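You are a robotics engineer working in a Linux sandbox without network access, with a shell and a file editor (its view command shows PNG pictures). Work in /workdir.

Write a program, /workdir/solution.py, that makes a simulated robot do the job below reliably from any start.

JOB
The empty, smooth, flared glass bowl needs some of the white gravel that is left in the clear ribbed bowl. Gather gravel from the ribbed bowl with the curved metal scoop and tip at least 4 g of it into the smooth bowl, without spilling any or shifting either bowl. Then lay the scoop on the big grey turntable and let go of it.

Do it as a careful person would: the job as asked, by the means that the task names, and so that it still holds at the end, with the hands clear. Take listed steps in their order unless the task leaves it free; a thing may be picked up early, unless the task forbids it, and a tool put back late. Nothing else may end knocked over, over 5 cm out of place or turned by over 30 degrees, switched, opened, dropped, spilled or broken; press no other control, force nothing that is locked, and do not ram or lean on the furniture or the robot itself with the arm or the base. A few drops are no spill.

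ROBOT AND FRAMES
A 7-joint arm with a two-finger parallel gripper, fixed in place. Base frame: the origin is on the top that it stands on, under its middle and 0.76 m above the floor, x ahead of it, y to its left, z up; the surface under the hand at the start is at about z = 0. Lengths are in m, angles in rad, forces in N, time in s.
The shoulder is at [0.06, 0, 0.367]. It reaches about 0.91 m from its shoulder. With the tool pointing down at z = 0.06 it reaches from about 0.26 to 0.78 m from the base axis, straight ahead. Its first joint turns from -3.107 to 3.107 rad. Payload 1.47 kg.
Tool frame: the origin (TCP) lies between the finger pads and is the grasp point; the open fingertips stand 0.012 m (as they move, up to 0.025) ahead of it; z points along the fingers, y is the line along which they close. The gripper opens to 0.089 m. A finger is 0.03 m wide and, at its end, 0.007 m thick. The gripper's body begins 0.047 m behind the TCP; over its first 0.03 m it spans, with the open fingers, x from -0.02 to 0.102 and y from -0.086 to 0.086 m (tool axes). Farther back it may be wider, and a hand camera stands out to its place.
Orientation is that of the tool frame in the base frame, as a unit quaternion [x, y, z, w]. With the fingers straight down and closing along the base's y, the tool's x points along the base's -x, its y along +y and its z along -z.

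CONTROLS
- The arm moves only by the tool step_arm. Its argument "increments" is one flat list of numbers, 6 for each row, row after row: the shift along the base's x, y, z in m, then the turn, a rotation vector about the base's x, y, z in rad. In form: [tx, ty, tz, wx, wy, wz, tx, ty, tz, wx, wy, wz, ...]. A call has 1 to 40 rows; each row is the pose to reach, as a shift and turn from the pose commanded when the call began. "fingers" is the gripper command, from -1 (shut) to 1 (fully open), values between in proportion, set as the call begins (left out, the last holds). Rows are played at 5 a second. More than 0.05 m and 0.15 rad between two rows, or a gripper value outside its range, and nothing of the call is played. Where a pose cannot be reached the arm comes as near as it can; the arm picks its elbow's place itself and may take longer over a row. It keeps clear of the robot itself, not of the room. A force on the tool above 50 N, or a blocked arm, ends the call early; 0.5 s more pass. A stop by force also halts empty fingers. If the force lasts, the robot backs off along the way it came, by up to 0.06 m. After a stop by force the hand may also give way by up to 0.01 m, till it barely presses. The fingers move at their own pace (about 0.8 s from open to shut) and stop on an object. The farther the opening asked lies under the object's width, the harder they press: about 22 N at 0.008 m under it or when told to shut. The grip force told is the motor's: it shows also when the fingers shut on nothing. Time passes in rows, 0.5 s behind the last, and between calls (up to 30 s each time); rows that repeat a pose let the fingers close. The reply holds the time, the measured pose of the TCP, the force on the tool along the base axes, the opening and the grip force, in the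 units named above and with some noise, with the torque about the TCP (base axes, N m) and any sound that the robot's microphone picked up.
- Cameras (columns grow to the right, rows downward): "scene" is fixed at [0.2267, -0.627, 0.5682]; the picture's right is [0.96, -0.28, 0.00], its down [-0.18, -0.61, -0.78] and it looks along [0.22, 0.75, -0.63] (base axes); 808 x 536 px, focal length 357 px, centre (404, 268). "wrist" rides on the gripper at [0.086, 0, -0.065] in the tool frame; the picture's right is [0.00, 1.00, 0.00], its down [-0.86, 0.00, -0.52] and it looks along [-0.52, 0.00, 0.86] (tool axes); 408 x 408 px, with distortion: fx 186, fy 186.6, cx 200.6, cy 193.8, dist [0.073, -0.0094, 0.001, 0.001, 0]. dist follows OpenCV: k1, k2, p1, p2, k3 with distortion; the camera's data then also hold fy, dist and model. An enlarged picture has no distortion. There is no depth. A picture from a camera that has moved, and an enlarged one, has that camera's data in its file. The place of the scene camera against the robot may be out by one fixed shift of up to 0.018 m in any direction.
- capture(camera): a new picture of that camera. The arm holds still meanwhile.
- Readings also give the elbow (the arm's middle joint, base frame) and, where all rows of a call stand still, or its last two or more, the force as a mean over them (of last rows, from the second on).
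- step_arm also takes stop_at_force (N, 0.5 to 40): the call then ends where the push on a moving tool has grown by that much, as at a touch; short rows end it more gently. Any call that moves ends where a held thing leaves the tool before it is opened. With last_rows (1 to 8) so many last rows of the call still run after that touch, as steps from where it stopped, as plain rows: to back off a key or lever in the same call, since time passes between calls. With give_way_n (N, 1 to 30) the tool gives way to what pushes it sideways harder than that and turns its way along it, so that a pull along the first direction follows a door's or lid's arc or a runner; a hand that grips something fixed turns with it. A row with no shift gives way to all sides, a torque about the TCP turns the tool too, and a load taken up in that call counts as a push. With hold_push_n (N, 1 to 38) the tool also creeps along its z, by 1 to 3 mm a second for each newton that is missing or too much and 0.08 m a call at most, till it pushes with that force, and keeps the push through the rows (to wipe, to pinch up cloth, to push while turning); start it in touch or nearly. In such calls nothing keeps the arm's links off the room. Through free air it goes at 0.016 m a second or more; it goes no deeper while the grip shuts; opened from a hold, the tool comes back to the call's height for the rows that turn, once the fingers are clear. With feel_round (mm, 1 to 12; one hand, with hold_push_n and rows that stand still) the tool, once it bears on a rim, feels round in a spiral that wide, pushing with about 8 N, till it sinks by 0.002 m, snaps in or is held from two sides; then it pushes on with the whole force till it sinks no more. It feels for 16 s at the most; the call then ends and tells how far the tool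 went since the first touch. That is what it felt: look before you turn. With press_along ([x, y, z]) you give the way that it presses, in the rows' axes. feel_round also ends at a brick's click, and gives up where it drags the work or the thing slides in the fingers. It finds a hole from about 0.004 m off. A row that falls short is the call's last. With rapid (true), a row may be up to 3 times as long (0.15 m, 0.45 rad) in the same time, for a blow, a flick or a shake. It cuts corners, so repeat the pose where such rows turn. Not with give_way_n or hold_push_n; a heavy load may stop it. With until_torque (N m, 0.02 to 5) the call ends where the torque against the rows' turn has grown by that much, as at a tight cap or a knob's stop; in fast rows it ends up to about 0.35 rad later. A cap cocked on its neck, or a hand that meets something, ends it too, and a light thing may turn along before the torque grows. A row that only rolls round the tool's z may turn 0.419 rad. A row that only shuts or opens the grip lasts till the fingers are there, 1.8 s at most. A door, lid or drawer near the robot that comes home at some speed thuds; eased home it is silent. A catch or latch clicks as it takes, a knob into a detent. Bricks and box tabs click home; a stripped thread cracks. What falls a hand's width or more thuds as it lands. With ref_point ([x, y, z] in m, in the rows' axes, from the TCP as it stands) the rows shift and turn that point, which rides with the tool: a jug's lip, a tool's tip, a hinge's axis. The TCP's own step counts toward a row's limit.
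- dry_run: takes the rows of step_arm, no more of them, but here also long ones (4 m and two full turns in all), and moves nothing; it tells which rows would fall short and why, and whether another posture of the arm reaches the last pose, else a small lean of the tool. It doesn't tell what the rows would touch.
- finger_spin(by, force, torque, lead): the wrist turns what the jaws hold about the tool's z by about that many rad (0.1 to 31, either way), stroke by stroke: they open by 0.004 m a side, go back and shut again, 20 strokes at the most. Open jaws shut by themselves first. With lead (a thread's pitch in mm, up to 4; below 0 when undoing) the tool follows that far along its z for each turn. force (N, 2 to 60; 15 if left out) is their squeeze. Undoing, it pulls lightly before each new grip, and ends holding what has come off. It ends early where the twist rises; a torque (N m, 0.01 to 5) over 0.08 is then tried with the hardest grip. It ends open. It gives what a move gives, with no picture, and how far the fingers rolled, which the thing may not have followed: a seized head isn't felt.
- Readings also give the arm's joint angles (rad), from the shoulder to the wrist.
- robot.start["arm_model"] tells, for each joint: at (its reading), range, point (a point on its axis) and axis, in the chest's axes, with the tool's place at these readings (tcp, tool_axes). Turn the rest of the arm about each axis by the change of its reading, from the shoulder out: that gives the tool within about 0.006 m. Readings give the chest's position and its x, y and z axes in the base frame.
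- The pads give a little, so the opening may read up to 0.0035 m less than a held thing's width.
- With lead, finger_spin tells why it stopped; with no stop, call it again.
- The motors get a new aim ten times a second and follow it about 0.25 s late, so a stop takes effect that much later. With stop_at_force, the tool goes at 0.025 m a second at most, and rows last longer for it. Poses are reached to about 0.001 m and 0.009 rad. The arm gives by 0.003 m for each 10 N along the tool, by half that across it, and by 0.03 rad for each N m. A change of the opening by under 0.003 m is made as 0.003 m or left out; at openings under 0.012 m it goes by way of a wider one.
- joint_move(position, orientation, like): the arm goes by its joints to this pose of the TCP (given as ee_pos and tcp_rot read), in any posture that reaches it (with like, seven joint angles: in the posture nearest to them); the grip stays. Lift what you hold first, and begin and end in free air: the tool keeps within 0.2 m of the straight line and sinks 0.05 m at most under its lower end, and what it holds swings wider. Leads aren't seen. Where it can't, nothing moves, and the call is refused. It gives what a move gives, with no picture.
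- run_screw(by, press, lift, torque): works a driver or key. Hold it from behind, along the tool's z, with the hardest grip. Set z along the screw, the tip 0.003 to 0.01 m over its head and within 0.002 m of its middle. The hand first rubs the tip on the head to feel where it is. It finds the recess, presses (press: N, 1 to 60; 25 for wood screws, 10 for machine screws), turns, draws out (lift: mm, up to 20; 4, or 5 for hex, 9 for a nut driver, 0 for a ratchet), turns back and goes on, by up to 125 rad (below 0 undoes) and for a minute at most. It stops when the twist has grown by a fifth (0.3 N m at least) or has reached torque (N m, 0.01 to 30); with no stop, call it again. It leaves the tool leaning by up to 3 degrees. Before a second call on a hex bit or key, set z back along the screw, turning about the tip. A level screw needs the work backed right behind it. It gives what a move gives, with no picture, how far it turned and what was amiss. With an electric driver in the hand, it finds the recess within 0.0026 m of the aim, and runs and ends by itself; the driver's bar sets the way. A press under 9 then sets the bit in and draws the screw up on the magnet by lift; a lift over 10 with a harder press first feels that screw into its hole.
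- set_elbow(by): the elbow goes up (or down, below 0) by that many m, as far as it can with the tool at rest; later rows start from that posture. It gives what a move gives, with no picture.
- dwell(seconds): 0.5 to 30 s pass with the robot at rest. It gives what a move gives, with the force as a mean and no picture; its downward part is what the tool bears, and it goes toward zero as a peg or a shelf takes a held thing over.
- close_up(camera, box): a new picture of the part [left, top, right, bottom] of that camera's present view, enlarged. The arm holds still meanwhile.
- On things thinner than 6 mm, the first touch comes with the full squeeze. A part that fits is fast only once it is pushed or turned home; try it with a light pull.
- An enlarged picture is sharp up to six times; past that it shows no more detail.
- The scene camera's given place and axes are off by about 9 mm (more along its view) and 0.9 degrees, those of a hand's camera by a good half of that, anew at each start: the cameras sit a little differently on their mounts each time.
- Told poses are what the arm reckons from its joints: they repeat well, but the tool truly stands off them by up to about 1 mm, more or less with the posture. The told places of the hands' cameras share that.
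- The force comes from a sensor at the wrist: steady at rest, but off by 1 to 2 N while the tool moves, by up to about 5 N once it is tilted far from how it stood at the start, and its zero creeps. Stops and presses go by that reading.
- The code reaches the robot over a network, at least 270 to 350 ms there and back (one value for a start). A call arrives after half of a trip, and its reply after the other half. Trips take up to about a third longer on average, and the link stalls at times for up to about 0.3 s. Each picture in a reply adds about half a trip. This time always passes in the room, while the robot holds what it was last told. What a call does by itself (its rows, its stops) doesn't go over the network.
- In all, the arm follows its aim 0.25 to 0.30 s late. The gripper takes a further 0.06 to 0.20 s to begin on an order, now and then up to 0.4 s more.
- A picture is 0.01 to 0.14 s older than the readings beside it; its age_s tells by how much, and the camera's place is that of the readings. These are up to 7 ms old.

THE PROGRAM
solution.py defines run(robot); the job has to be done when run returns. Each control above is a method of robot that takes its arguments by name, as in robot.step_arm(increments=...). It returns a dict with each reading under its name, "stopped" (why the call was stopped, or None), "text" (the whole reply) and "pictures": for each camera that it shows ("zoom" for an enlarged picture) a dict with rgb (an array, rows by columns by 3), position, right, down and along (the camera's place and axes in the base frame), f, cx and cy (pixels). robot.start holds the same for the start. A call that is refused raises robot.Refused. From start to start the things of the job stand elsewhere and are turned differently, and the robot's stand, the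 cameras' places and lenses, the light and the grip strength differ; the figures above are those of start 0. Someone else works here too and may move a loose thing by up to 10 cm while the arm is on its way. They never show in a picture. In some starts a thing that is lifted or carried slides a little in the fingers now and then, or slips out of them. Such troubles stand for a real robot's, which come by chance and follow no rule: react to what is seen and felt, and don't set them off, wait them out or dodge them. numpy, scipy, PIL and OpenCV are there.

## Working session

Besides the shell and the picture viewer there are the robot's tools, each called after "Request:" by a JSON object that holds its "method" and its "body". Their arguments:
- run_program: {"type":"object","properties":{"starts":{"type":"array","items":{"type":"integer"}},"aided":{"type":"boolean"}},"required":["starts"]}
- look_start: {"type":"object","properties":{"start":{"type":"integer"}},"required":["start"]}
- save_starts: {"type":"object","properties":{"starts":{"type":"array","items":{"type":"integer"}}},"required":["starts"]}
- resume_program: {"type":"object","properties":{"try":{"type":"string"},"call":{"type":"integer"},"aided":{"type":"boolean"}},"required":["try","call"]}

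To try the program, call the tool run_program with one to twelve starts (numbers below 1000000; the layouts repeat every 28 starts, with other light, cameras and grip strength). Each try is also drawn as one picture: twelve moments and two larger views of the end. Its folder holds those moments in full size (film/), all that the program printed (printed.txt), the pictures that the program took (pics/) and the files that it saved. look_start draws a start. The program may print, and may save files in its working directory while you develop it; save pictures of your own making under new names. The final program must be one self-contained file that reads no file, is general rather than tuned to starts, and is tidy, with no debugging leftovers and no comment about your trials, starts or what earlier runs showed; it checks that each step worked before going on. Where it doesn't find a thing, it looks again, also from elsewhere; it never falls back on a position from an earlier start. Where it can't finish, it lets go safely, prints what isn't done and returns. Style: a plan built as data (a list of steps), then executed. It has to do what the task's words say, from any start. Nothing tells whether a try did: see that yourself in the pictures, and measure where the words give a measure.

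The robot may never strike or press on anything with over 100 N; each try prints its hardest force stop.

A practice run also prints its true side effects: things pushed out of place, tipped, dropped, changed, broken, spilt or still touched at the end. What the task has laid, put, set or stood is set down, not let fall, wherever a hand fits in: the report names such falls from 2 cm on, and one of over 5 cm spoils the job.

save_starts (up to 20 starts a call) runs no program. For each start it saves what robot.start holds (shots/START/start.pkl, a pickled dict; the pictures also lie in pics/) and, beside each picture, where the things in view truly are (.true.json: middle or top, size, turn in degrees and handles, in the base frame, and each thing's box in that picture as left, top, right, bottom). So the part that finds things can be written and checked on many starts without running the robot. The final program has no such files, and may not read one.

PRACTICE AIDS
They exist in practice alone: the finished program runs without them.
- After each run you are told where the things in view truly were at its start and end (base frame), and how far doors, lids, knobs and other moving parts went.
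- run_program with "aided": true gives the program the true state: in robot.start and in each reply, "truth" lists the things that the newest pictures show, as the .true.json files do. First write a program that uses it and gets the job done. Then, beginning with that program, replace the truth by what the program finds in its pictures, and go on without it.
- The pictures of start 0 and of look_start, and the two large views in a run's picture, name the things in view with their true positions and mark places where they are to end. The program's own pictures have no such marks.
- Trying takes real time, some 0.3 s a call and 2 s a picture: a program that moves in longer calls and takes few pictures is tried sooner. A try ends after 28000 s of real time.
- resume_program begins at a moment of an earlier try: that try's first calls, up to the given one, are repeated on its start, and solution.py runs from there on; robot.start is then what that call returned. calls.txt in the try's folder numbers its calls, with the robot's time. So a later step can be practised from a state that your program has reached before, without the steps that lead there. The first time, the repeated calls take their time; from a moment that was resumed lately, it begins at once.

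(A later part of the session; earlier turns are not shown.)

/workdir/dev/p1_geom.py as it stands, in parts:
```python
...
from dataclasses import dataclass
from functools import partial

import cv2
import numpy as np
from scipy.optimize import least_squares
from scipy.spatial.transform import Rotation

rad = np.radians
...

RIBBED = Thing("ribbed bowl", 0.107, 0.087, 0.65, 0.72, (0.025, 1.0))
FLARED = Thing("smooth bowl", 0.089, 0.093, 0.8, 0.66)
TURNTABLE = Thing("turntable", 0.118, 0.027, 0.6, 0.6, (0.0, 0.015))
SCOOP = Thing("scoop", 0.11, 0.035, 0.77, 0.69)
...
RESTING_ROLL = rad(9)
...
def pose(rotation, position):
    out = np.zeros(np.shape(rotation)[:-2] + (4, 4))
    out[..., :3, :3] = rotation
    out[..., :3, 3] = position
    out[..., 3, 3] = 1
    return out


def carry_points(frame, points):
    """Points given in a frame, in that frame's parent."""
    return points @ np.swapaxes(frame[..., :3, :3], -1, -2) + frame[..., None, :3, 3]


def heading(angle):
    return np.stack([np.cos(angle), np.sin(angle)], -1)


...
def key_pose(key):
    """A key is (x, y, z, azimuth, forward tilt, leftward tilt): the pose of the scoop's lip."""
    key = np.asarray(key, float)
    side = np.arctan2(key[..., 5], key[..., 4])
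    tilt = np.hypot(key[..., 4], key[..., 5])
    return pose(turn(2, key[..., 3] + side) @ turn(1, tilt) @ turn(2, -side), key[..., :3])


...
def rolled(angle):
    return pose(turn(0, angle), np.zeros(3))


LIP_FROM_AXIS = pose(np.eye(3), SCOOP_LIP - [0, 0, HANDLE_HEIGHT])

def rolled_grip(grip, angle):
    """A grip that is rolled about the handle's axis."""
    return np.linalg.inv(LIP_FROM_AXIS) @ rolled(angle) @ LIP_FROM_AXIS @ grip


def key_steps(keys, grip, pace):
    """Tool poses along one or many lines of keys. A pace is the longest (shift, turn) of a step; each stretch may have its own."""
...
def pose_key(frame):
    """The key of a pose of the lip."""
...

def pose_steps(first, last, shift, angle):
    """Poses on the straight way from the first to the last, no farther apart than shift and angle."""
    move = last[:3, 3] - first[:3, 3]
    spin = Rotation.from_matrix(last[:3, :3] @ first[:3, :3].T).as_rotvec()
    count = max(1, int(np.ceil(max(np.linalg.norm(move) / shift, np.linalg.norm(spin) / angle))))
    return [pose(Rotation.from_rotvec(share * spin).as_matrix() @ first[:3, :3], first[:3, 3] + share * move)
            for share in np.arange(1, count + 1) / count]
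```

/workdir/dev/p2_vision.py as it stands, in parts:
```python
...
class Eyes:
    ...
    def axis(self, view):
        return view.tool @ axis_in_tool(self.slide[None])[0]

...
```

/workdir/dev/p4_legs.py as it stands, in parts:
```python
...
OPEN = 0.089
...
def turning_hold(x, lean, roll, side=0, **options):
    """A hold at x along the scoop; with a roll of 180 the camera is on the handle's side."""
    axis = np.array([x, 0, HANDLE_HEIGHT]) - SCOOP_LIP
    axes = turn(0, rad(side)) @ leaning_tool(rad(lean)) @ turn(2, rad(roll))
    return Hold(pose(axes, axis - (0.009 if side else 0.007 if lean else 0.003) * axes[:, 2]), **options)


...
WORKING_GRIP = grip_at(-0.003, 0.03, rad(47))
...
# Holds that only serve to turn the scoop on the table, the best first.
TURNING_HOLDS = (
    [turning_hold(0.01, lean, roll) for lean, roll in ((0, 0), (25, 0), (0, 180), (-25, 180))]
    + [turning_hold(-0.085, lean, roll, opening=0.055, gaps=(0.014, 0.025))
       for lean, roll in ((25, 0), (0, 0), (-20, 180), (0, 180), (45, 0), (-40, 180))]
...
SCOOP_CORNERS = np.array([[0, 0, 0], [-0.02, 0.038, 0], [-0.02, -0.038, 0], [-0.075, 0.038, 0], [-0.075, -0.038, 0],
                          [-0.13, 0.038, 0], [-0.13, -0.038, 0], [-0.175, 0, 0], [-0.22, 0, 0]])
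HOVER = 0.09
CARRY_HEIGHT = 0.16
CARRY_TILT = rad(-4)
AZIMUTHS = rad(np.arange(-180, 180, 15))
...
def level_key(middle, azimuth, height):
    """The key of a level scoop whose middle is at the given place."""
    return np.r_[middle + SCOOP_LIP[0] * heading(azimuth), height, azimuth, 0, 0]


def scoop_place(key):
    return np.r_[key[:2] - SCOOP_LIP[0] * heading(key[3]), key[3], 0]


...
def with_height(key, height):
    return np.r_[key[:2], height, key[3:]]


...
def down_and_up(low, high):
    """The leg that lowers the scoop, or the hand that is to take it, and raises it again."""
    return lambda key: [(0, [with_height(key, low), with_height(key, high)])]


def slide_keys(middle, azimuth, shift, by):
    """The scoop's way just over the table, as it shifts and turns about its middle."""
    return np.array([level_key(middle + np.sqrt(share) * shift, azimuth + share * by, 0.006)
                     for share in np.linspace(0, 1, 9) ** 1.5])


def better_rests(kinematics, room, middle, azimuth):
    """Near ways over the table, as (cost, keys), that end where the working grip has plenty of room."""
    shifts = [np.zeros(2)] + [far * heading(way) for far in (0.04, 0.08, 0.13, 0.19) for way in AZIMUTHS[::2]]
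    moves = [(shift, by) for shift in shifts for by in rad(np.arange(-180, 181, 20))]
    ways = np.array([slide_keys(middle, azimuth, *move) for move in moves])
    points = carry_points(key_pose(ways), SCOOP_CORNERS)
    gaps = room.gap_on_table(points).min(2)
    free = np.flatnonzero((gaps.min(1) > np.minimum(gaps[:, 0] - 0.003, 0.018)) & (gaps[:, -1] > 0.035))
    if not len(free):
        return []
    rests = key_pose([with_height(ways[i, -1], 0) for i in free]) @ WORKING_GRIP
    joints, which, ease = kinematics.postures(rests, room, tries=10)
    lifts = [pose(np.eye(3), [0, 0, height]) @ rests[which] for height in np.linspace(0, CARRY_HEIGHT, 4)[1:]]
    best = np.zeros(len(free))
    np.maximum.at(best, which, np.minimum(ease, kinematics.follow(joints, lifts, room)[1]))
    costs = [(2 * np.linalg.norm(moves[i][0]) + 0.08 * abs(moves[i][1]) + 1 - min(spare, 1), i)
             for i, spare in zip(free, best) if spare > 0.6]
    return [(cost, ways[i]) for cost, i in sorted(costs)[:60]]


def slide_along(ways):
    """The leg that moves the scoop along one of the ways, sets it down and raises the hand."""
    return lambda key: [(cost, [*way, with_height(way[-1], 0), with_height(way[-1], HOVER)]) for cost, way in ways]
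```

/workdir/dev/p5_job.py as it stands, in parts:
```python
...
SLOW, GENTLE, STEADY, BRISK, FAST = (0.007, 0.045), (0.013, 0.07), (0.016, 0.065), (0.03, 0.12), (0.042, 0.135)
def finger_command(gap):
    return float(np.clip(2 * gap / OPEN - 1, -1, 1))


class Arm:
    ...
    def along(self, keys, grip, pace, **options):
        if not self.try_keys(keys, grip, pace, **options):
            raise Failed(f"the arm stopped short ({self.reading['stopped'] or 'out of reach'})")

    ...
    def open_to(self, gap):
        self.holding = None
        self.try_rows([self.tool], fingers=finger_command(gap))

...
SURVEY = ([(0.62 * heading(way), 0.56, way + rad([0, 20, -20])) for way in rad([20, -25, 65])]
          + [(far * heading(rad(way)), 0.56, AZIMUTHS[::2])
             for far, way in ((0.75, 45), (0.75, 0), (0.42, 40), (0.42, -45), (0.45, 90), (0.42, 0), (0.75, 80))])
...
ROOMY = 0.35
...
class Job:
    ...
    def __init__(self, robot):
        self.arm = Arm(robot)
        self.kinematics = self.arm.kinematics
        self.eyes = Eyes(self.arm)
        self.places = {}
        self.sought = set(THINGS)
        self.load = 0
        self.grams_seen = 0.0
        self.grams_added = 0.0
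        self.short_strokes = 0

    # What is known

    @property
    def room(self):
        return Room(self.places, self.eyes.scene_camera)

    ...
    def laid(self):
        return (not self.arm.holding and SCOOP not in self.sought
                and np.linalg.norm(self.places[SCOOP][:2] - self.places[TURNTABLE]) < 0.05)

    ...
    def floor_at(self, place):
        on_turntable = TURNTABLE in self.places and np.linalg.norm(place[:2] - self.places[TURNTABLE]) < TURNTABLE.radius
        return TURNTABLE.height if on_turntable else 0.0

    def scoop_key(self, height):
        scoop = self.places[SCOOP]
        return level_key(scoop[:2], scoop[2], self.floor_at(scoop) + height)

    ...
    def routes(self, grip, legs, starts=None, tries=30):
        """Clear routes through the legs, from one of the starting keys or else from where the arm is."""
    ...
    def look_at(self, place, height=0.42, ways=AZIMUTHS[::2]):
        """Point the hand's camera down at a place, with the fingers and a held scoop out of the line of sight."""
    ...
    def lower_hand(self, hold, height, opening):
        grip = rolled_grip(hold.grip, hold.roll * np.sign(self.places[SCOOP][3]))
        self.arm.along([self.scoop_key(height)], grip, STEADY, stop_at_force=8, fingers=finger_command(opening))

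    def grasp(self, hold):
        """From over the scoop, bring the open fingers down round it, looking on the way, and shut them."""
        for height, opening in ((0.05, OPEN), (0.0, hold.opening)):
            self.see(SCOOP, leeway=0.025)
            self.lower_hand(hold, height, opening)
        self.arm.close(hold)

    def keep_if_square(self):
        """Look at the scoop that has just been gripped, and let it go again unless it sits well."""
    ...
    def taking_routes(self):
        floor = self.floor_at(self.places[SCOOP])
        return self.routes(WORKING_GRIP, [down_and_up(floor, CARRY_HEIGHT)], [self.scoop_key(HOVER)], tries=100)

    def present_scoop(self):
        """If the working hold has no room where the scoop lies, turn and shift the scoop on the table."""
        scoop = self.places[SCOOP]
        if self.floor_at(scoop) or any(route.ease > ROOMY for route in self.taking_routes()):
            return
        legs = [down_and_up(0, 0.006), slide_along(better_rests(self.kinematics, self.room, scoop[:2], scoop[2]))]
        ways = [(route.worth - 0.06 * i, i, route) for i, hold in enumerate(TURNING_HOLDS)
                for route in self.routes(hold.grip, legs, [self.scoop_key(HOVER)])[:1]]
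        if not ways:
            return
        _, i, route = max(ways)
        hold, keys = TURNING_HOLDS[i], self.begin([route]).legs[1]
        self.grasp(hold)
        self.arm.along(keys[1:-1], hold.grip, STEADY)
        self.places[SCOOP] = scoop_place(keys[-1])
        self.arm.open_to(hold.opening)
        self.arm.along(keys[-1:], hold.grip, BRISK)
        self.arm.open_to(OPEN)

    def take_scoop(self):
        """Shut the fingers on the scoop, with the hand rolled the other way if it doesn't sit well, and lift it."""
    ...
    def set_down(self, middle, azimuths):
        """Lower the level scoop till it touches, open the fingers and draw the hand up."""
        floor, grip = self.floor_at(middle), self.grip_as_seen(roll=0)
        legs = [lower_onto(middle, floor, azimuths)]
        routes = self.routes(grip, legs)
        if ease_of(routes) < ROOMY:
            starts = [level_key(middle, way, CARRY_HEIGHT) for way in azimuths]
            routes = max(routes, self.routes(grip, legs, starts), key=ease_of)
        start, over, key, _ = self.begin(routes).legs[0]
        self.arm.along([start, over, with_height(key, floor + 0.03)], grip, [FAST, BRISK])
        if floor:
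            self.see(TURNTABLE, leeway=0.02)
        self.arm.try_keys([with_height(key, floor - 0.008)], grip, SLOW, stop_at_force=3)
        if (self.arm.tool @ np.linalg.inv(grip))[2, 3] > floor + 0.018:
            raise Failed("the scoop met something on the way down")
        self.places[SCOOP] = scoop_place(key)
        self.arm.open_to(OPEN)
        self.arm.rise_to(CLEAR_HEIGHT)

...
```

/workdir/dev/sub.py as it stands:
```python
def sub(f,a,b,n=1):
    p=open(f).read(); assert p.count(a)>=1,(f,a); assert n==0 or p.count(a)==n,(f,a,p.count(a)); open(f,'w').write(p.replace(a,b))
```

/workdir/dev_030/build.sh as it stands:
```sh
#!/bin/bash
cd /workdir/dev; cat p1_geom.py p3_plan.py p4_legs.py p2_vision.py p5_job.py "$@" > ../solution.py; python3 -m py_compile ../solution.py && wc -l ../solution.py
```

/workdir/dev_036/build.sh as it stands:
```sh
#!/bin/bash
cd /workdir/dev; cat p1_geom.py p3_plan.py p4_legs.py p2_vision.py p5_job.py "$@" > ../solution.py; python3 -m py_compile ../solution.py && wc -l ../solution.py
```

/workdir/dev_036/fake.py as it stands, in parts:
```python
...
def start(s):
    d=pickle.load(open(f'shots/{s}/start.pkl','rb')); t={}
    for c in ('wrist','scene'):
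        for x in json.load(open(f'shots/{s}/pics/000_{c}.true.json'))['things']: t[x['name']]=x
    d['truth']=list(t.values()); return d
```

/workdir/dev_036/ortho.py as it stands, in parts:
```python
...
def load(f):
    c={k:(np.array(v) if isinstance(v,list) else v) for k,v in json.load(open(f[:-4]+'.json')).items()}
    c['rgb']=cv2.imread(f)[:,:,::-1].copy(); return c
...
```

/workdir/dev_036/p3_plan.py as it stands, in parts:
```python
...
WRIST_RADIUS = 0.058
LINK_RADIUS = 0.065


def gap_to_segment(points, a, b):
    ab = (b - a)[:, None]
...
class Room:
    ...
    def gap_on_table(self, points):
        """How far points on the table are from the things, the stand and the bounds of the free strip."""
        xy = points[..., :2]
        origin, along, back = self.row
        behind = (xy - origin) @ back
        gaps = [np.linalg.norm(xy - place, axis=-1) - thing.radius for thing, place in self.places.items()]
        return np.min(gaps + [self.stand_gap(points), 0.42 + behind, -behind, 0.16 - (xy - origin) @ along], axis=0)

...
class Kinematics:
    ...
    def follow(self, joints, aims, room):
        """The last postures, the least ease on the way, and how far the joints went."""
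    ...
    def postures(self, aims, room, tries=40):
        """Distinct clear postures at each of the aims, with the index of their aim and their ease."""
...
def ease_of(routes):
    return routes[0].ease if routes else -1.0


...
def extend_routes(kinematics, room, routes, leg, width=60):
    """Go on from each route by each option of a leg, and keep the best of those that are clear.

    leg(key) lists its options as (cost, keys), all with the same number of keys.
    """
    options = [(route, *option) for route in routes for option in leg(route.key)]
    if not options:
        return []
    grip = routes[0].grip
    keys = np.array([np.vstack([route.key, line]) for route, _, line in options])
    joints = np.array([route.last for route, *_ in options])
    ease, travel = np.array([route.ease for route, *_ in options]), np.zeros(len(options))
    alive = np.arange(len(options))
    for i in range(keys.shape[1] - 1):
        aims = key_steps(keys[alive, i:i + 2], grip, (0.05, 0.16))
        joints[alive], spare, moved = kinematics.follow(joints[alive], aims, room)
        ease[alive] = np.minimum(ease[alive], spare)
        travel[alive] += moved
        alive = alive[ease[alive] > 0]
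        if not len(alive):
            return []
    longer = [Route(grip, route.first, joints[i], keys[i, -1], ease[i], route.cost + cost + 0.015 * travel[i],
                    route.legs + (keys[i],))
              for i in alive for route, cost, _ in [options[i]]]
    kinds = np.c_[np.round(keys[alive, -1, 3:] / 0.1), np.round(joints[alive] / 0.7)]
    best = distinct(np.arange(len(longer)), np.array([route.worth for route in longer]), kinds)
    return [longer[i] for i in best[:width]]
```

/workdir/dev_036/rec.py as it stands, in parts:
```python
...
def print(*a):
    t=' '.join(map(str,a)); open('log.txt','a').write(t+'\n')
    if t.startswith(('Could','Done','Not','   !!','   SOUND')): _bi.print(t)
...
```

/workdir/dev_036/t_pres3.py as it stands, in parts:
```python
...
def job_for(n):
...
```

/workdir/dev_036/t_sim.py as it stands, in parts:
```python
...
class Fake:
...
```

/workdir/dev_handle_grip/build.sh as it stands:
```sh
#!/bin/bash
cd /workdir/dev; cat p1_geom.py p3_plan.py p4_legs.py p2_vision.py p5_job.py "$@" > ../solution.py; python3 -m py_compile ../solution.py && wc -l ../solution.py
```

```bash
cd /workdir/dev; python3 - <<'E'
from sub import sub
sub('p1_geom.py','0.65, 0.72, (0.025, 1.0))','0.65, 0.72, (0.018, 1.0))')
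sub('p1_geom.py','0.6, 0.6, (0.0, 0.015))','0.6, 0.6, (0.0, 0.012))')
sub('p4_legs.py','''TURNING_HOLDS = (
    [turning_hold(0.01, lean, roll) for lean, roll in ((0, 0), (25, 0), (0, 180), (-25, 180))]
    + [turning_hold(-0.085''','''BLADE_HOLDS = [turning_hold(0.01, lean, roll) for lean, roll in ((0, 0), (25, 0), (0, 180), (-25, 180))]
TURNING_HOLDS = (
    BLADE_HOLDS
    + [turning_hold(-0.085''')
sub('p4_legs.py','''def slide_keys(middle, azimuth, shift, by):
    """The scoop's way just over the table, as it shifts and turns about its middle."""
    return np.array([level_key(middle + np.sqrt(share) * shift, azimuth + share * by, 0.006)''','''def slide_keys(middle, azimuth, floor, shift, by):
    """The scoop's way just over a top, as it shifts and turns about its middle."""
    return np.array([level_key(middle + np.sqrt(share) * shift, azimuth + share * by, floor + SKIM)''')
sub('p4_legs.py','''def better_rests(kinematics, room, middle, azimuth):
    """Near ways over the table, as (cost, keys), that end where the working grip has plenty of room."""
    shifts = [np.zeros(2)] + [far * heading(way) for far in (0.04, 0.08, 0.13, 0.19) for way in AZIMUTHS[::2]]
    moves = [(shift, by) for shift in shifts for by in rad(np.arange(-180, 181, 20))]
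    ways = np.array([slide_keys(middle, azimuth, *move) for move in moves])
    points = carry_points(key_pose(ways), SCOOP_CORNERS)
    gaps = room.gap_on_table(points).min(2)
    free = np.flatnonzero((gaps.min(1) > np.minimum(gaps[:, 0] - 0.003, 0.018)) & (gaps[:, -1] > 0.035))
    if not len(free):
        return []
    rests = key_pose([with_height(ways[i, -1], 0) for i in free]) @ WORKING_GRIP
''','''def better_rests(kinematics, room, middle, azimuth, floor):
    """Ways as (cost, keys), over the table or to the turntable's middle, that end where the working grip has room."""
    shifts = [np.zeros(2)] + [far * heading(way) for far in (0.04, 0.08, 0.13, 0.19) for way in AZIMUTHS[::2]]
    moves = list(product([room.places[TURNTABLE] - middle] if floor else shifts, rad(np.arange(-180, 181, 20))))
    ways = np.array([slide_keys(middle, azimuth, floor, *move) for move in moves])
    gaps = room.gap_on_table(carry_points(key_pose(ways), SCOOP_CORNERS)).min(2)
    clear = (gaps.min(1) > np.minimum(gaps[:, 0] - 0.003, 0.018)) & (gaps[:, -1] > 0.035)
    free = np.flatnonzero(clear | (floor > 0))
    if not len(free):
        return []
    rests = key_pose([with_height(ways[i, -1], floor) for i in free]) @ WORKING_GRIP
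''')
sub('p4_legs.py','''def slide_along(ways):
    """The leg that moves the scoop along one of the ways, sets it down and raises the hand."""
    return lambda key: [(cost, [*way, with_height(way[-1], 0), with_height(way[-1], HOVER)]) for cost, way in ways]''','''def slide_along(ways, floor):
    """The leg that moves the scoop along one of the ways, sets it down and raises the hand."""
    return lambda key: [(cost, [*way, with_height(way[-1], floor), with_height(way[-1], floor + HOVER)])
                        for cost, way in ways]''')
sub('p4_legs.py','HOVER = 0.09\n','SKIM = 0.006\nHOVER = 0.09\n')
sub('p1_geom.py','from functools import partial\n','from functools import partial\nfrom itertools import product\n')
sub('p1_geom.py','from scipy.optimize import least_squares\n','')
sub('p5_job.py','''        """If the working hold has no room where the scoop lies, turn and shift the scoop on the table."""
        scoop = self.places[SCOOP]
        if self.floor_at(scoop) or any(route.ease > ROOMY for route in self.taking_routes()):
            return
        legs = [down_and_up(0, 0.006), slide_along(better_rests(self.kinematics, self.room, scoop[:2], scoop[2]))]
        ways = [(route.worth - 0.06 * i, i, route) for i, hold in enumerate(TURNING_HOLDS)
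''','''        """If the working hold has no room where the scoop lies, turn and shift the scoop on that top."""
        if any(route.ease > ROOMY for route in self.taking_routes()):
            return
        scoop, floor = self.places[SCOOP], self.floor_at(self.places[SCOOP])
        rests = better_rests(self.kinematics, self.room, scoop[:2], scoop[2], floor)
        legs = [down_and_up(floor, floor + SKIM), slide_along(rests, floor)]
        ways = [(route.worth - 0.06 * i, i, route) for i, hold in enumerate(BLADE_HOLDS if floor else TURNING_HOLDS)
''')
sub('p5_job.py','''        self.short_strokes = 0

    # What''','''        self.short_strokes = 0
        self.set_down_last = False

    # What''')
sub('p5_job.py','''        return (not self.arm.holding and SCOOP not in self.sought
''','''        """Whether the scoop lies on the turntable, and was set down there rather than lost."""
        return (self.set_down_last and SCOOP not in self.sought
''')
sub('p5_job.py','''        self.arm.close(hold)

    def keep''','''        self.set_down_last = False
        self.arm.close(hold)

    def keep''')
sub('p5_job.py','''        self.places[SCOOP] = scoop_place(key)
        self.arm.open_to(OPEN)
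''','''        self.places[SCOOP], self.set_down_last = scoop_place(key), True
        self.arm.open_to(OPEN)
''')
E
grep -n least_squares p[1345]*.py p2_vision.py; cd ..; cat > dev/t_onturn.py <<'E'
import sys,time; sys.path.insert(0,'dev'); from t_sim import *
rng=np.random.default_rng(int(sys.argv[1]))
for n in map(int,sys.argv[2:]):
    j=job_for(n)
    if any(v is None for v in j.places.values()): continue
    f=Fake(j); j.arm.robot=f; j.sought=set(); j.load=0; j.grams_seen=10; j.grams_added=0.
    j.places[SCOOP]=np.r_[j.places[TURNTABLE]+rng.uniform(0,.09)*heading(rng.uniform(0,7)),np.arctan2(*j.places[TURNTABLE][::-1])+rng.uniform(-1.5,1.5),.14]
    j.see=lambda th,leeway=0: f.out(1.5); j.eyes.view=lambda: None; j.eyes.watch_blade=lambda v: True
    oc=j.arm.close
    def close(h): f.closed=np.mean(h.gaps); oc(h)
    j.arm.close=close
    j.look_at(SURVEY[0][0],*SURVEY[0][1:]); out='%d r%.2f off %.3f e0 %.2f'%(n,np.linalg.norm(j.places[TURNTABLE]),np.linalg.norm(j.places[SCOOP][:2]-j.places[TURNTABLE]),ease_of(j.taking_routes()))
    for name in('present_scoop','take_scoop','lay_scoop'):
        c=f.calls
        try: getattr(j,name)(); out+=' | %s %d'%(name[:4],f.calls-c)
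        except Failed as e: out+=' | %s FAILED %s'%(name,e); break
    print(out,flush=True)
E
export OMP_NUM_THREADS=1; (python3 dev/t_onturn.py 1 0 1 2 3 4 5 6 7 9 11 12 13 14 > /tmp/a.txt &  python3 dev/t_onturn.py 2 15 16 17 18 19 20 21 22 23 24 25 26 27 > /tmp/b.txt; wait); cat /tmp/a.txt /tmp/b.txt
```

```text
0 r0.89 off 0.046 e0 -1.00 | pres 0 | take_scoop FAILED there is no clear way
1 r0.79 off 0.085 e0 -1.00 | pres 0 | take_scoop FAILED there is no clear way
2 r0.78 off 0.074 e0 -1.00 | pres 10 | take 8 | lay_ 5
3 r0.89 off 0.002 e0 0.33 | pres 0 | take 8 | lay_ 6
4 r0.79 off 0.030 e0 1.02 | pres 0 | take 8 | lay_ 5
5 r0.84 off 0.041 e0 0.55 | pres 0 | take 9 | lay_ 5
6 r0.84 off 0.018 e0 0.97 | pres 0 | take 9 | lay_ 5
7 r0.75 off 0.025 e0 0.87 | pres 0 | take_scoop FAILED the arm stopped short (out of reach)
9 r0.84 off 0.087 e0 0.97 | pres 0 | take 9 | lay_ 5
11 r0.41 off 0.025 e0 0.53 | pres 0 | take 10 | lay_ 8
12 r0.41 off 0.046 e0 0.46 | pres 0 | take 9 | lay_ 7
13 r0.78 off 0.070 e0 1.30 | pres 0 | take 8 | lay_ 5
14 r0.89 off 0.004 e0 0.40 | pres 0 | take 8 | lay_ 5
15 r0.84 off 0.024 e0 0.60 | pres 0 | take 8 | lay_ 5
16 r0.79 off 0.008 e0 1.08 | pres 0 | take 8 | lay_ 5
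17 r0.41 off 0.017 e0 1.16 | pres 0 | take 8 | lay_ 5
18 r0.84 off 0.059 e0 1.04 | pres 0 | take 9 | lay_ 5
19 r0.87 off 0.039 e0 -1.00 | pres 0 | take_scoop FAILED there is no clear way
20 r0.82 off 0.057 e0 0.31 | pres 0 | take 8 | lay_ 5
21 r0.41 off 0.035 e0 0.55 | pres 0 | take 9 | lay_ 5
22 r0.79 off 0.046 e0 0.78 | pres 0 | take 8 | lay_ 5
23 r0.84 off 0.029 e0 0.66 | pres 0 | take 8 | lay_ 5
24 r0.41 off 0.062 e0 1.45 | pres 0 | take 9 | lay_ 5
25 r0.84 off 0.018 e0 0.80 | pres 0 | take 8 | lay_ 5
26 r0.87 off 0.076 e0 1.01 | pres 0 | take 8 | lay_ 5
27 r0.75 off 0.046 e0 1.49 | pres 0 | take 8 | lay_ 5
```

```bash
cd /workdir; cat > /tmp/t7.py <<'E'
import sys,time; sys.path.insert(0,'dev'); from t_sim import *
rng=np.random.default_rng(1)
for n in (0,1,2,3,4,5,6,7):
    j=job_for(n)
    s=np.r_[j.places[TURNTABLE]+rng.uniform(0,.09)*heading(rng.uniform(0,7)),np.arctan2(*j.places[TURNTABLE][::-1])+rng.uniform(-1.5,1.5),.14]
f=Fake(j); j.arm.robot=f; j.sought=set(); j.load=0; j.grams_seen=10; j.grams_added=0.; j.places[SCOOP]=s; print(s,j.places[TURNTABLE])
j.see=lambda th,leeway=0: f.out(1.5); j.eyes.view=lambda: None; j.eyes.watch_blade=lambda v: True
f.closed=.07
j.look_at(SURVEY[0][0],*SURVEY[0][1:])
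o=f.step_arm
def sa(**k):
    r=o(**k); print(len(k['increments'])//6,np.round(r['joint angles'],2),np.round(r['ee_pos'],3),round(f.worst,2)); return r
f.step_arm=sa
print([ (round(r.ease,2),r.first.round(2)) for r in j.taking_routes()[:3]])
j.take_scoop()
E
python3 /tmp/t7.py 2>&1 | tail -30
```

```text
[ 0.66157766 -0.29935962  1.03855199  0.14      ] [ 0.686 -0.293]
[(np.float64(0.87), array([-0.69,  1.08, -0.05,  1.05,  0.88,  1.33, -2.11])), (np.float64(0.83), array([-0.9 ,  1.1 ,  0.35,  1.08,  0.53,  1.21, -2.  ])), (np.float64(0.83), array([-0.57,  1.1 , -0.27,  1.03,  1.06,  1.42, -2.16]))]
3 [-0.7   1.36 -0.05  0.65  0.82  1.51 -1.91] [ 0.661 -0.302  0.107] 0.16
4 [-0.72  1.58 -0.02  0.38  0.79  1.54 -1.87] [ 0.66  -0.302  0.057] -0.63
1 [-0.72  1.58 -0.02  0.38  0.79  1.54 -1.87] [ 0.66  -0.302  0.057] -0.63
7 [-0.79  2.06 -0.06 -0.05  0.93  1.95 -1.46] [ 0.544 -0.208 -0.032] -166.82
Traceback (most recent call last):
  File "/tmp/t7.py", line 15, in <module>
    j.take_scoop()
    ~~~~~~~~~~~~^^
  File "<string>", line 1247, in take_scoop
  File "<string>", line 982, in along
lib.Failed: the arm stopped short (out of reach)
```

```bash
cd /workdir; cat > /tmp/t8.py <<'E'
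import sys,time; sys.path.insert(0,'dev'); from t_sim import *
def rk(key,a):
    p=pose_key(key_pose(key)@np.linalg.inv(LIP_FROM_AXIS)@rolled(a)@LIP_FROM_AXIS); p[3]=key[3]; return p
for n in map(int,sys.argv[1:]):
    j=job_for(n)
    if any(v is None for v in j.places.values()): continue
    out='%2d'%n
    for rolls in ([0],[1],[-1],[1,-1]):
        ks=[rk(j.scoop_key(0),r*RESTING_ROLL) for r in rolls]+[j.scoop_key(CARRY_HEIGHT)]
        R=j.routes(WORKING_GRIP,[lambda key:[(0,ks)]],[j.scoop_key(HOVER)],tries=100)
        out+=' %5.2f'%max([r.ease for r in R],default=-1)
    print(out,flush=True)
E
export OMP_NUM_THREADS=1; (python3 /tmp/t8.py 0 1 2 3 4 5 6 7 9 11 12 13 14 > /tmp/a.txt &  python3 /tmp/t8.py 15 16 17 18 19 20 21 22 23 24 25 26 27 > /tmp/b.txt; wait); paste /tmp/a.txt /tmp/b.txt
```

```text
 0  1.37  1.38  1.30  1.30	15  1.49  1.48  1.49  1.48
 1  1.04  0.65  1.09  0.65	16  1.06  0.95  1.12  0.95
 2  1.48  1.49  1.47  1.32	17  1.06  0.71  1.10  0.71
 3  1.49  1.49  1.38  1.26	18  1.07  1.10  0.92  0.92
 4  1.49  1.48  1.49  1.48	19  0.83  0.79  0.82  0.75
 5  1.49  1.49  1.49  1.49	20  1.49  1.47  1.49  1.47
 6 -1.00 -1.00 -1.00 -1.00	21 -1.00 -1.00  0.55 -1.00
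 7  1.49  1.49  1.49  1.48	22  1.49  1.49  1.48  1.47
 9 -1.00 -1.00 -1.00 -1.00	23  1.49  1.46  1.48  1.41
11 -1.00 -1.00 -1.00 -1.00	24  1.49  1.49  1.47  1.47
12 -1.00 -1.00 -1.00 -1.00	25  0.55  0.67  0.59  0.55
13  1.25  1.39  0.80  0.79	26 -1.00 -1.00  0.64 -1.00
14 -1.00 -1.00 -1.00 -1.00	27  1.47  1.46  1.48  1.46
```

```bash
cd /workdir/dev; python3 - <<'E'
from sub import sub
sub('p1_geom.py','''def rolled_grip(grip, angle):
    """A grip that is rolled about the handle's axis."""
    return np.linalg.inv(LIP_FROM_AXIS) @ rolled(angle) @ LIP_FROM_AXIS @ grip


''','')
sub('p1_geom.py','''def pose_steps(first''','''def rolled_key(key, angle):
    """A key that is rolled about the handle's axis."""
    out = pose_key(key_pose(key) @ np.linalg.inv(LIP_FROM_AXIS) @ rolled(angle) @ LIP_FROM_AXIS)
    return np.r_[out[:3], key[3], out[4:]]


def pose_steps(first''')
sub('p4_legs.py','''def slide_keys(''','''def taking_keys(rest):
    """What the working hold needs room for at a scoop's rest: the hand rolled either way, and the lift."""
    return [rolled_key(rest, RESTING_ROLL), rolled_key(rest, -RESTING_ROLL), with_height(rest, CARRY_HEIGHT)]


def slide_keys(''')
sub('p4_legs.py','''    rests = key_pose([with_height(ways[i, -1], floor) for i in free]) @ WORKING_GRIP
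    joints, which, ease = kinematics.postures(rests, room, tries=10)
    lifts = [pose(np.eye(3), [0, 0, height]) @ rests[which] for height in np.linspace(0, CARRY_HEIGHT, 4)[1:]]
    best = np.zeros(len(free))
    np.maximum.at(best, which, np.minimum(ease, kinematics.follow(joints, lifts, room)[1]))
''','''    keys = np.array([[rest, *taking_keys(rest)] for i in free for rest in [with_height(ways[i, -1], floor)]])
    joints, which, ease = kinematics.postures(key_pose(keys[:, 0]) @ WORKING_GRIP, room, tries=10)
    onward = key_steps(keys, WORKING_GRIP, PLANNING)
    best = np.zeros(len(free))
    np.maximum.at(best, which, np.minimum(ease, kinematics.follow(joints, [aims[which] for aims in onward], room)[1]))
''')
sub('p3_plan.py','grip, (0.05, 0.16))','grip, PLANNING)')
sub('p3_plan.py','LINK_RADIUS = 0.065\n','LINK_RADIUS = 0.065\n# The shift and turn between the poses at which a path is checked.\nPLANNING = (0.05, 0.16)\n')
sub('p5_job.py','''        grip = rolled_grip(hold.grip, hold.roll * np.sign(self.places[SCOOP][3]))
        self.arm.along([self.scoop_key(height)], grip, STEADY, stop_at_force=8, fingers=finger_command(opening))
''','''        key = rolled_key(self.scoop_key(height), hold.roll * np.sign(self.places[SCOOP][3]))
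        self.arm.along([key], hold.grip, STEADY, stop_at_force=8, fingers=finger_command(opening))
''')
sub('p5_job.py','''        floor = self.floor_at(self.places[SCOOP])
        return self.routes(WORKING_GRIP, [down_and_up(floor, CARRY_HEIGHT)], [self.scoop_key(HOVER)], tries=100)
''','''        keys = taking_keys(self.scoop_key(0))
        return self.routes(WORKING_GRIP, [lambda _: [(0, keys)]], [self.scoop_key(HOVER)], tries=100)
''')
E
cd ..; grep -n rolled_grip dev/p*.py dev/rec.py dev/x_drop.py; export OMP_NUM_THREADS=1; (python3 dev/t_sim.py 0 0 1 2 3 4 5 6 7 9 11 12 13 14 > /tmp/a.txt &  python3 dev/t_sim.py 0 15 16 17 18 19 20 21 22 23 24 25 26 27 > /tmp/b.txt; wait); cat /tmp/a.txt /tmp/b.txt | sed -E 's/ [0-9]+s\(\+[0-9]+\)//g'
```

```text
 0 r  0 | take 1.04j2 w1.29 | brin 0.92 w1.16 | gath 0.92 w1.16 | tip 0.93 w1.12 | lay_ 0.33 w0.22 | held 43 cpu 1
 1 r  0 | take 0.63j4 w1.11 | brin 1.00j7 w9.00 | gath 1.00 w1.04 | tip 1.00 w1.02 | lay_ 1.00 w1.00 | held 55 cpu 1
 2 r  0 | take 1.01j3 w1.32 | brin 1.00 w1.41 | gath 1.00 w1.41 | tip 1.00 w1.04 | lay_ 0.88 w0.81 | held 44 cpu 1
 3 r  0 | take 1.14j3 w1.07 | brin 0.96 w1.50 | gath 0.96 w1.50 | tip 0.96 w0.96 | lay_ 0.33j3 w0.22 | held 46 cpu 2
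 4 r  0 | take 1.11j3 w1.50 | brin 1.00 w1.50 | gath 0.98 w1.21 | tip 1.00 w1.03 | lay_ 0.89 w0.90 | held 44 cpu 1
 5 r  0 | take 0.80j4 w1.50 | brin 0.81 w0.87 | gath 0.78 w0.87 | tip 0.85 w0.83 | lay_ 0.76 w0.68 | held 43 cpu 1
 6 r  0 | pres 1.47j3 w1.48 | take 1.02j2 w1.33 | brin 1.00 w1.28 | gath 1.00 w1.14 | tip 1.00 w1.27 | lay_ 0.92 w0.83 | held 43 cpu 3
 7 r  0 | take 0.75j4 w1.50 | brin 0.71 w0.71 | gath 0.80 w0.80 | tip 1.00 w1.13 | lay_ 1.00 w0.67 | held 43 cpu 1
 9 r  0 | pres 1.49j4 w1.50 | take 0.97j2 w1.46 | brin 1.00 w1.31 | gath 1.00 w1.35 | tip 1.00 w1.10 | lay_ 1.08j3 w1.00 | held 45 cpu 3
11 r  0 | pres 1.36j3 w1.36 | take 0.44j4 w0.54 | brin 0.90j7 w9.00 | gath 0.90 w0.88 | tip 1.00 w1.11 | lay_ 0.91 w0.83 | held 53 cpu 3
12 r  0 | pres 0.98j1 w0.99 | take 0.89j2 w1.28 | brin 0.89 w1.34 | gath 0.85 w0.85 | tip 1.00 w1.09 | lay_ 0.71 w-19.96 | held 42 cpu 3
13 r  0 | take 0.79j2 w0.79 | brin 1.00j5 w9.00 | gath 1.00 w1.30 | tip 1.00 w1.18 | lay_ 1.00 w1.20 | held 50 cpu 1
14 r  0 | pres 1.49j1 w1.50 | take 0.74j5 w1.42 | brin 0.70 w0.75 | gath 0.70 w0.69 | tip 0.79 w0.69 | lay_ 0.33j3 w0.22 | held 45 cpu 3
15 r  0 | take 0.78j3 w1.50 | brin 0.78 w1.50 | gath 0.89 w0.90 | tip 1.00 w1.21 | lay_ 0.79 w0.71 | held 41 cpu 1
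16 r  0 | take 0.40j3 w0.40 | brin 0.74 w0.82 | gath 0.74 w0.77 | tip 0.86 w0.86 | lay_ 1.00 w0.97 | held 43 cpu 1
17 r  0 | take 0.57j3 w0.88 | brin 0.56 w1.06 | gath 0.56 w0.56 | tip 0.91 w0.82 | lay_ 1.49j4 w1.50 | held 48 cpu 2
18 r  0 | take 0.59j3 w0.75 | brin 0.56 w0.57 | gath 0.53 w0.80 | tip 0.50 w0.50 | lay_ 0.99j3 w0.72 | held 45 cpu 1
19 r  0 | take 0.58j2 w0.74 | brin 0.45 w0.44 | gath 0.45 w0.45 | tip 0.75 w0.74 | lay_ 0.39 w0.29 | held 45 cpu 1
20 r  0 | take 0.79j3 w0.85 | brin 0.68 w0.68 | gath 0.68 w0.68 | tip 1.00 w1.00 | lay_ 0.77 w0.71 | held 44 cpu 1
21 r  0 | pres 1.23j2 w1.23 | take 0.68j3 w1.19 | brin 0.45 w1.19 | gath 0.44 w0.43 | tip 0.41 w0.41 | lay_ 0.43 w0.43 | held 43 cpu 3
22 r  0 | take 0.94j2 w1.50 | brin 1.00 w1.15 | gath 1.00 w1.50 | tip 1.00 w1.46 | lay_ 0.98 w0.92 | held 44 cpu 1
23 r  0 | take 1.07j3 w1.06 | brin 1.00 w1.40 | gath 1.00 w1.43 | tip 1.00 w1.17 | lay_ 1.08j3 w1.00 | held 46 cpu 2
24 r  0 | take 0.83j3 w1.47 | brin 0.83j2 w9.00 | gath 0.83 w0.83 | tip 0.82 w0.82 | lay_ 0.43 w0.48 | held 43 cpu 1
25 r  0 | take 0.55j3 w0.64 | brin 1.00j3 w9.00 | gath 1.00 w1.10 | tip 1.00 w1.06 | lay_ 1.00 w0.92 | held 46 cpu 1
26 r  0 | pres 1.17j2 w1.17 | take 0.97j2 w1.38 | brin 1.00 w1.00 | gath 1.00 w1.01 | tip 1.00 w1.26 | lay_ 0.60 w0.51 | held 43 cpu 3
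27 r  0 | take 1.36j3 w1.45 | brin 0.99j4 w9.00 | gath 0.99 w1.20 | tip 1.00 w1.14 | lay_ 1.00 w1.50 | held 50 cpu 1
```

```bash
cd /workdir; cat > /tmp/t9.py <<'E'
import sys,time; sys.path.insert(0,'dev'); import t_sim; from t_sim import *
o=Fake.step_arm
def sa(s,**k):
    s.worst=9; r=o(s,**k); print(len(k['increments'])//6,np.round(r['joint angles'],2),np.round(r['ee_pos'],3),round(s.worst,2)); return r
Fake.step_arm=sa
sim(12)
E
python3 /tmp/t9.py 2>&1 | tail -9; python3 - <<'E'
import pickle,numpy as np
print(np.round(pickle.load(open('/workdir/shots/12/start.pkl','rb'))['arm_model']['range'],2).tolist())
E
```

```text
21 [-1.29  1.31  1.07  1.55 -1.    0.21 -0.31] [ 0.743 -0.279  0.182] 0.92
20 [-1.18  0.09  0.57  2.49 -0.88  0.26  0.11] [ 0.455 -0.26   0.199] 1.09
19 [-0.34  0.75  0.47  2.14 -1.72  1.75  0.15] [ 0.517 -0.193  0.168] 1.5
2 [-0.37  0.6   0.51  2.2  -1.68  1.72  0.07] [ 0.517 -0.193  0.218] 1.5
21 [ 0.64 -1.16 -1.84  2.6   1.46 -0.27 -3.01] [ 0.305 -0.279  0.088] -0.11
6 [ 0.64 -1.37 -1.93  2.58  1.22 -0.39 -2.95] [ 0.305 -0.278  0.049] -0.03
1 [ 0.64 -1.37 -1.93  2.58  1.22 -0.39 -2.95] [ 0.305 -0.278  0.049] 0.08
8 [ 0.62 -1.62 -1.18  2.52  1.84 -1.02 -3.05] [ 0.305 -0.278  0.26 ] -19.96
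12 r  0 | pres 0.98j1 w1.38 19s(+2) | take 0.89j2 w1.30 16s(+0) | brin 0.89 w1.34 4s(+0) | gath 0.85 w0.92 13s(+0) | tip 1.00 w1.50 13s(+0) | lay_ 0.71 w-19.96 12s(+0) | held 42 cpu 3
[[-3.05, 3.05], [-2.02, 2.06], [-3.05, 3.05], [-0.05, 3.16], [-3.05, 3.05], [-1.66, 3.11], [-3.05, 3.05]]
```

```bash
cd /workdir/dev; ./build.sh rec.py
```

```text
1511 ../solution.py
```

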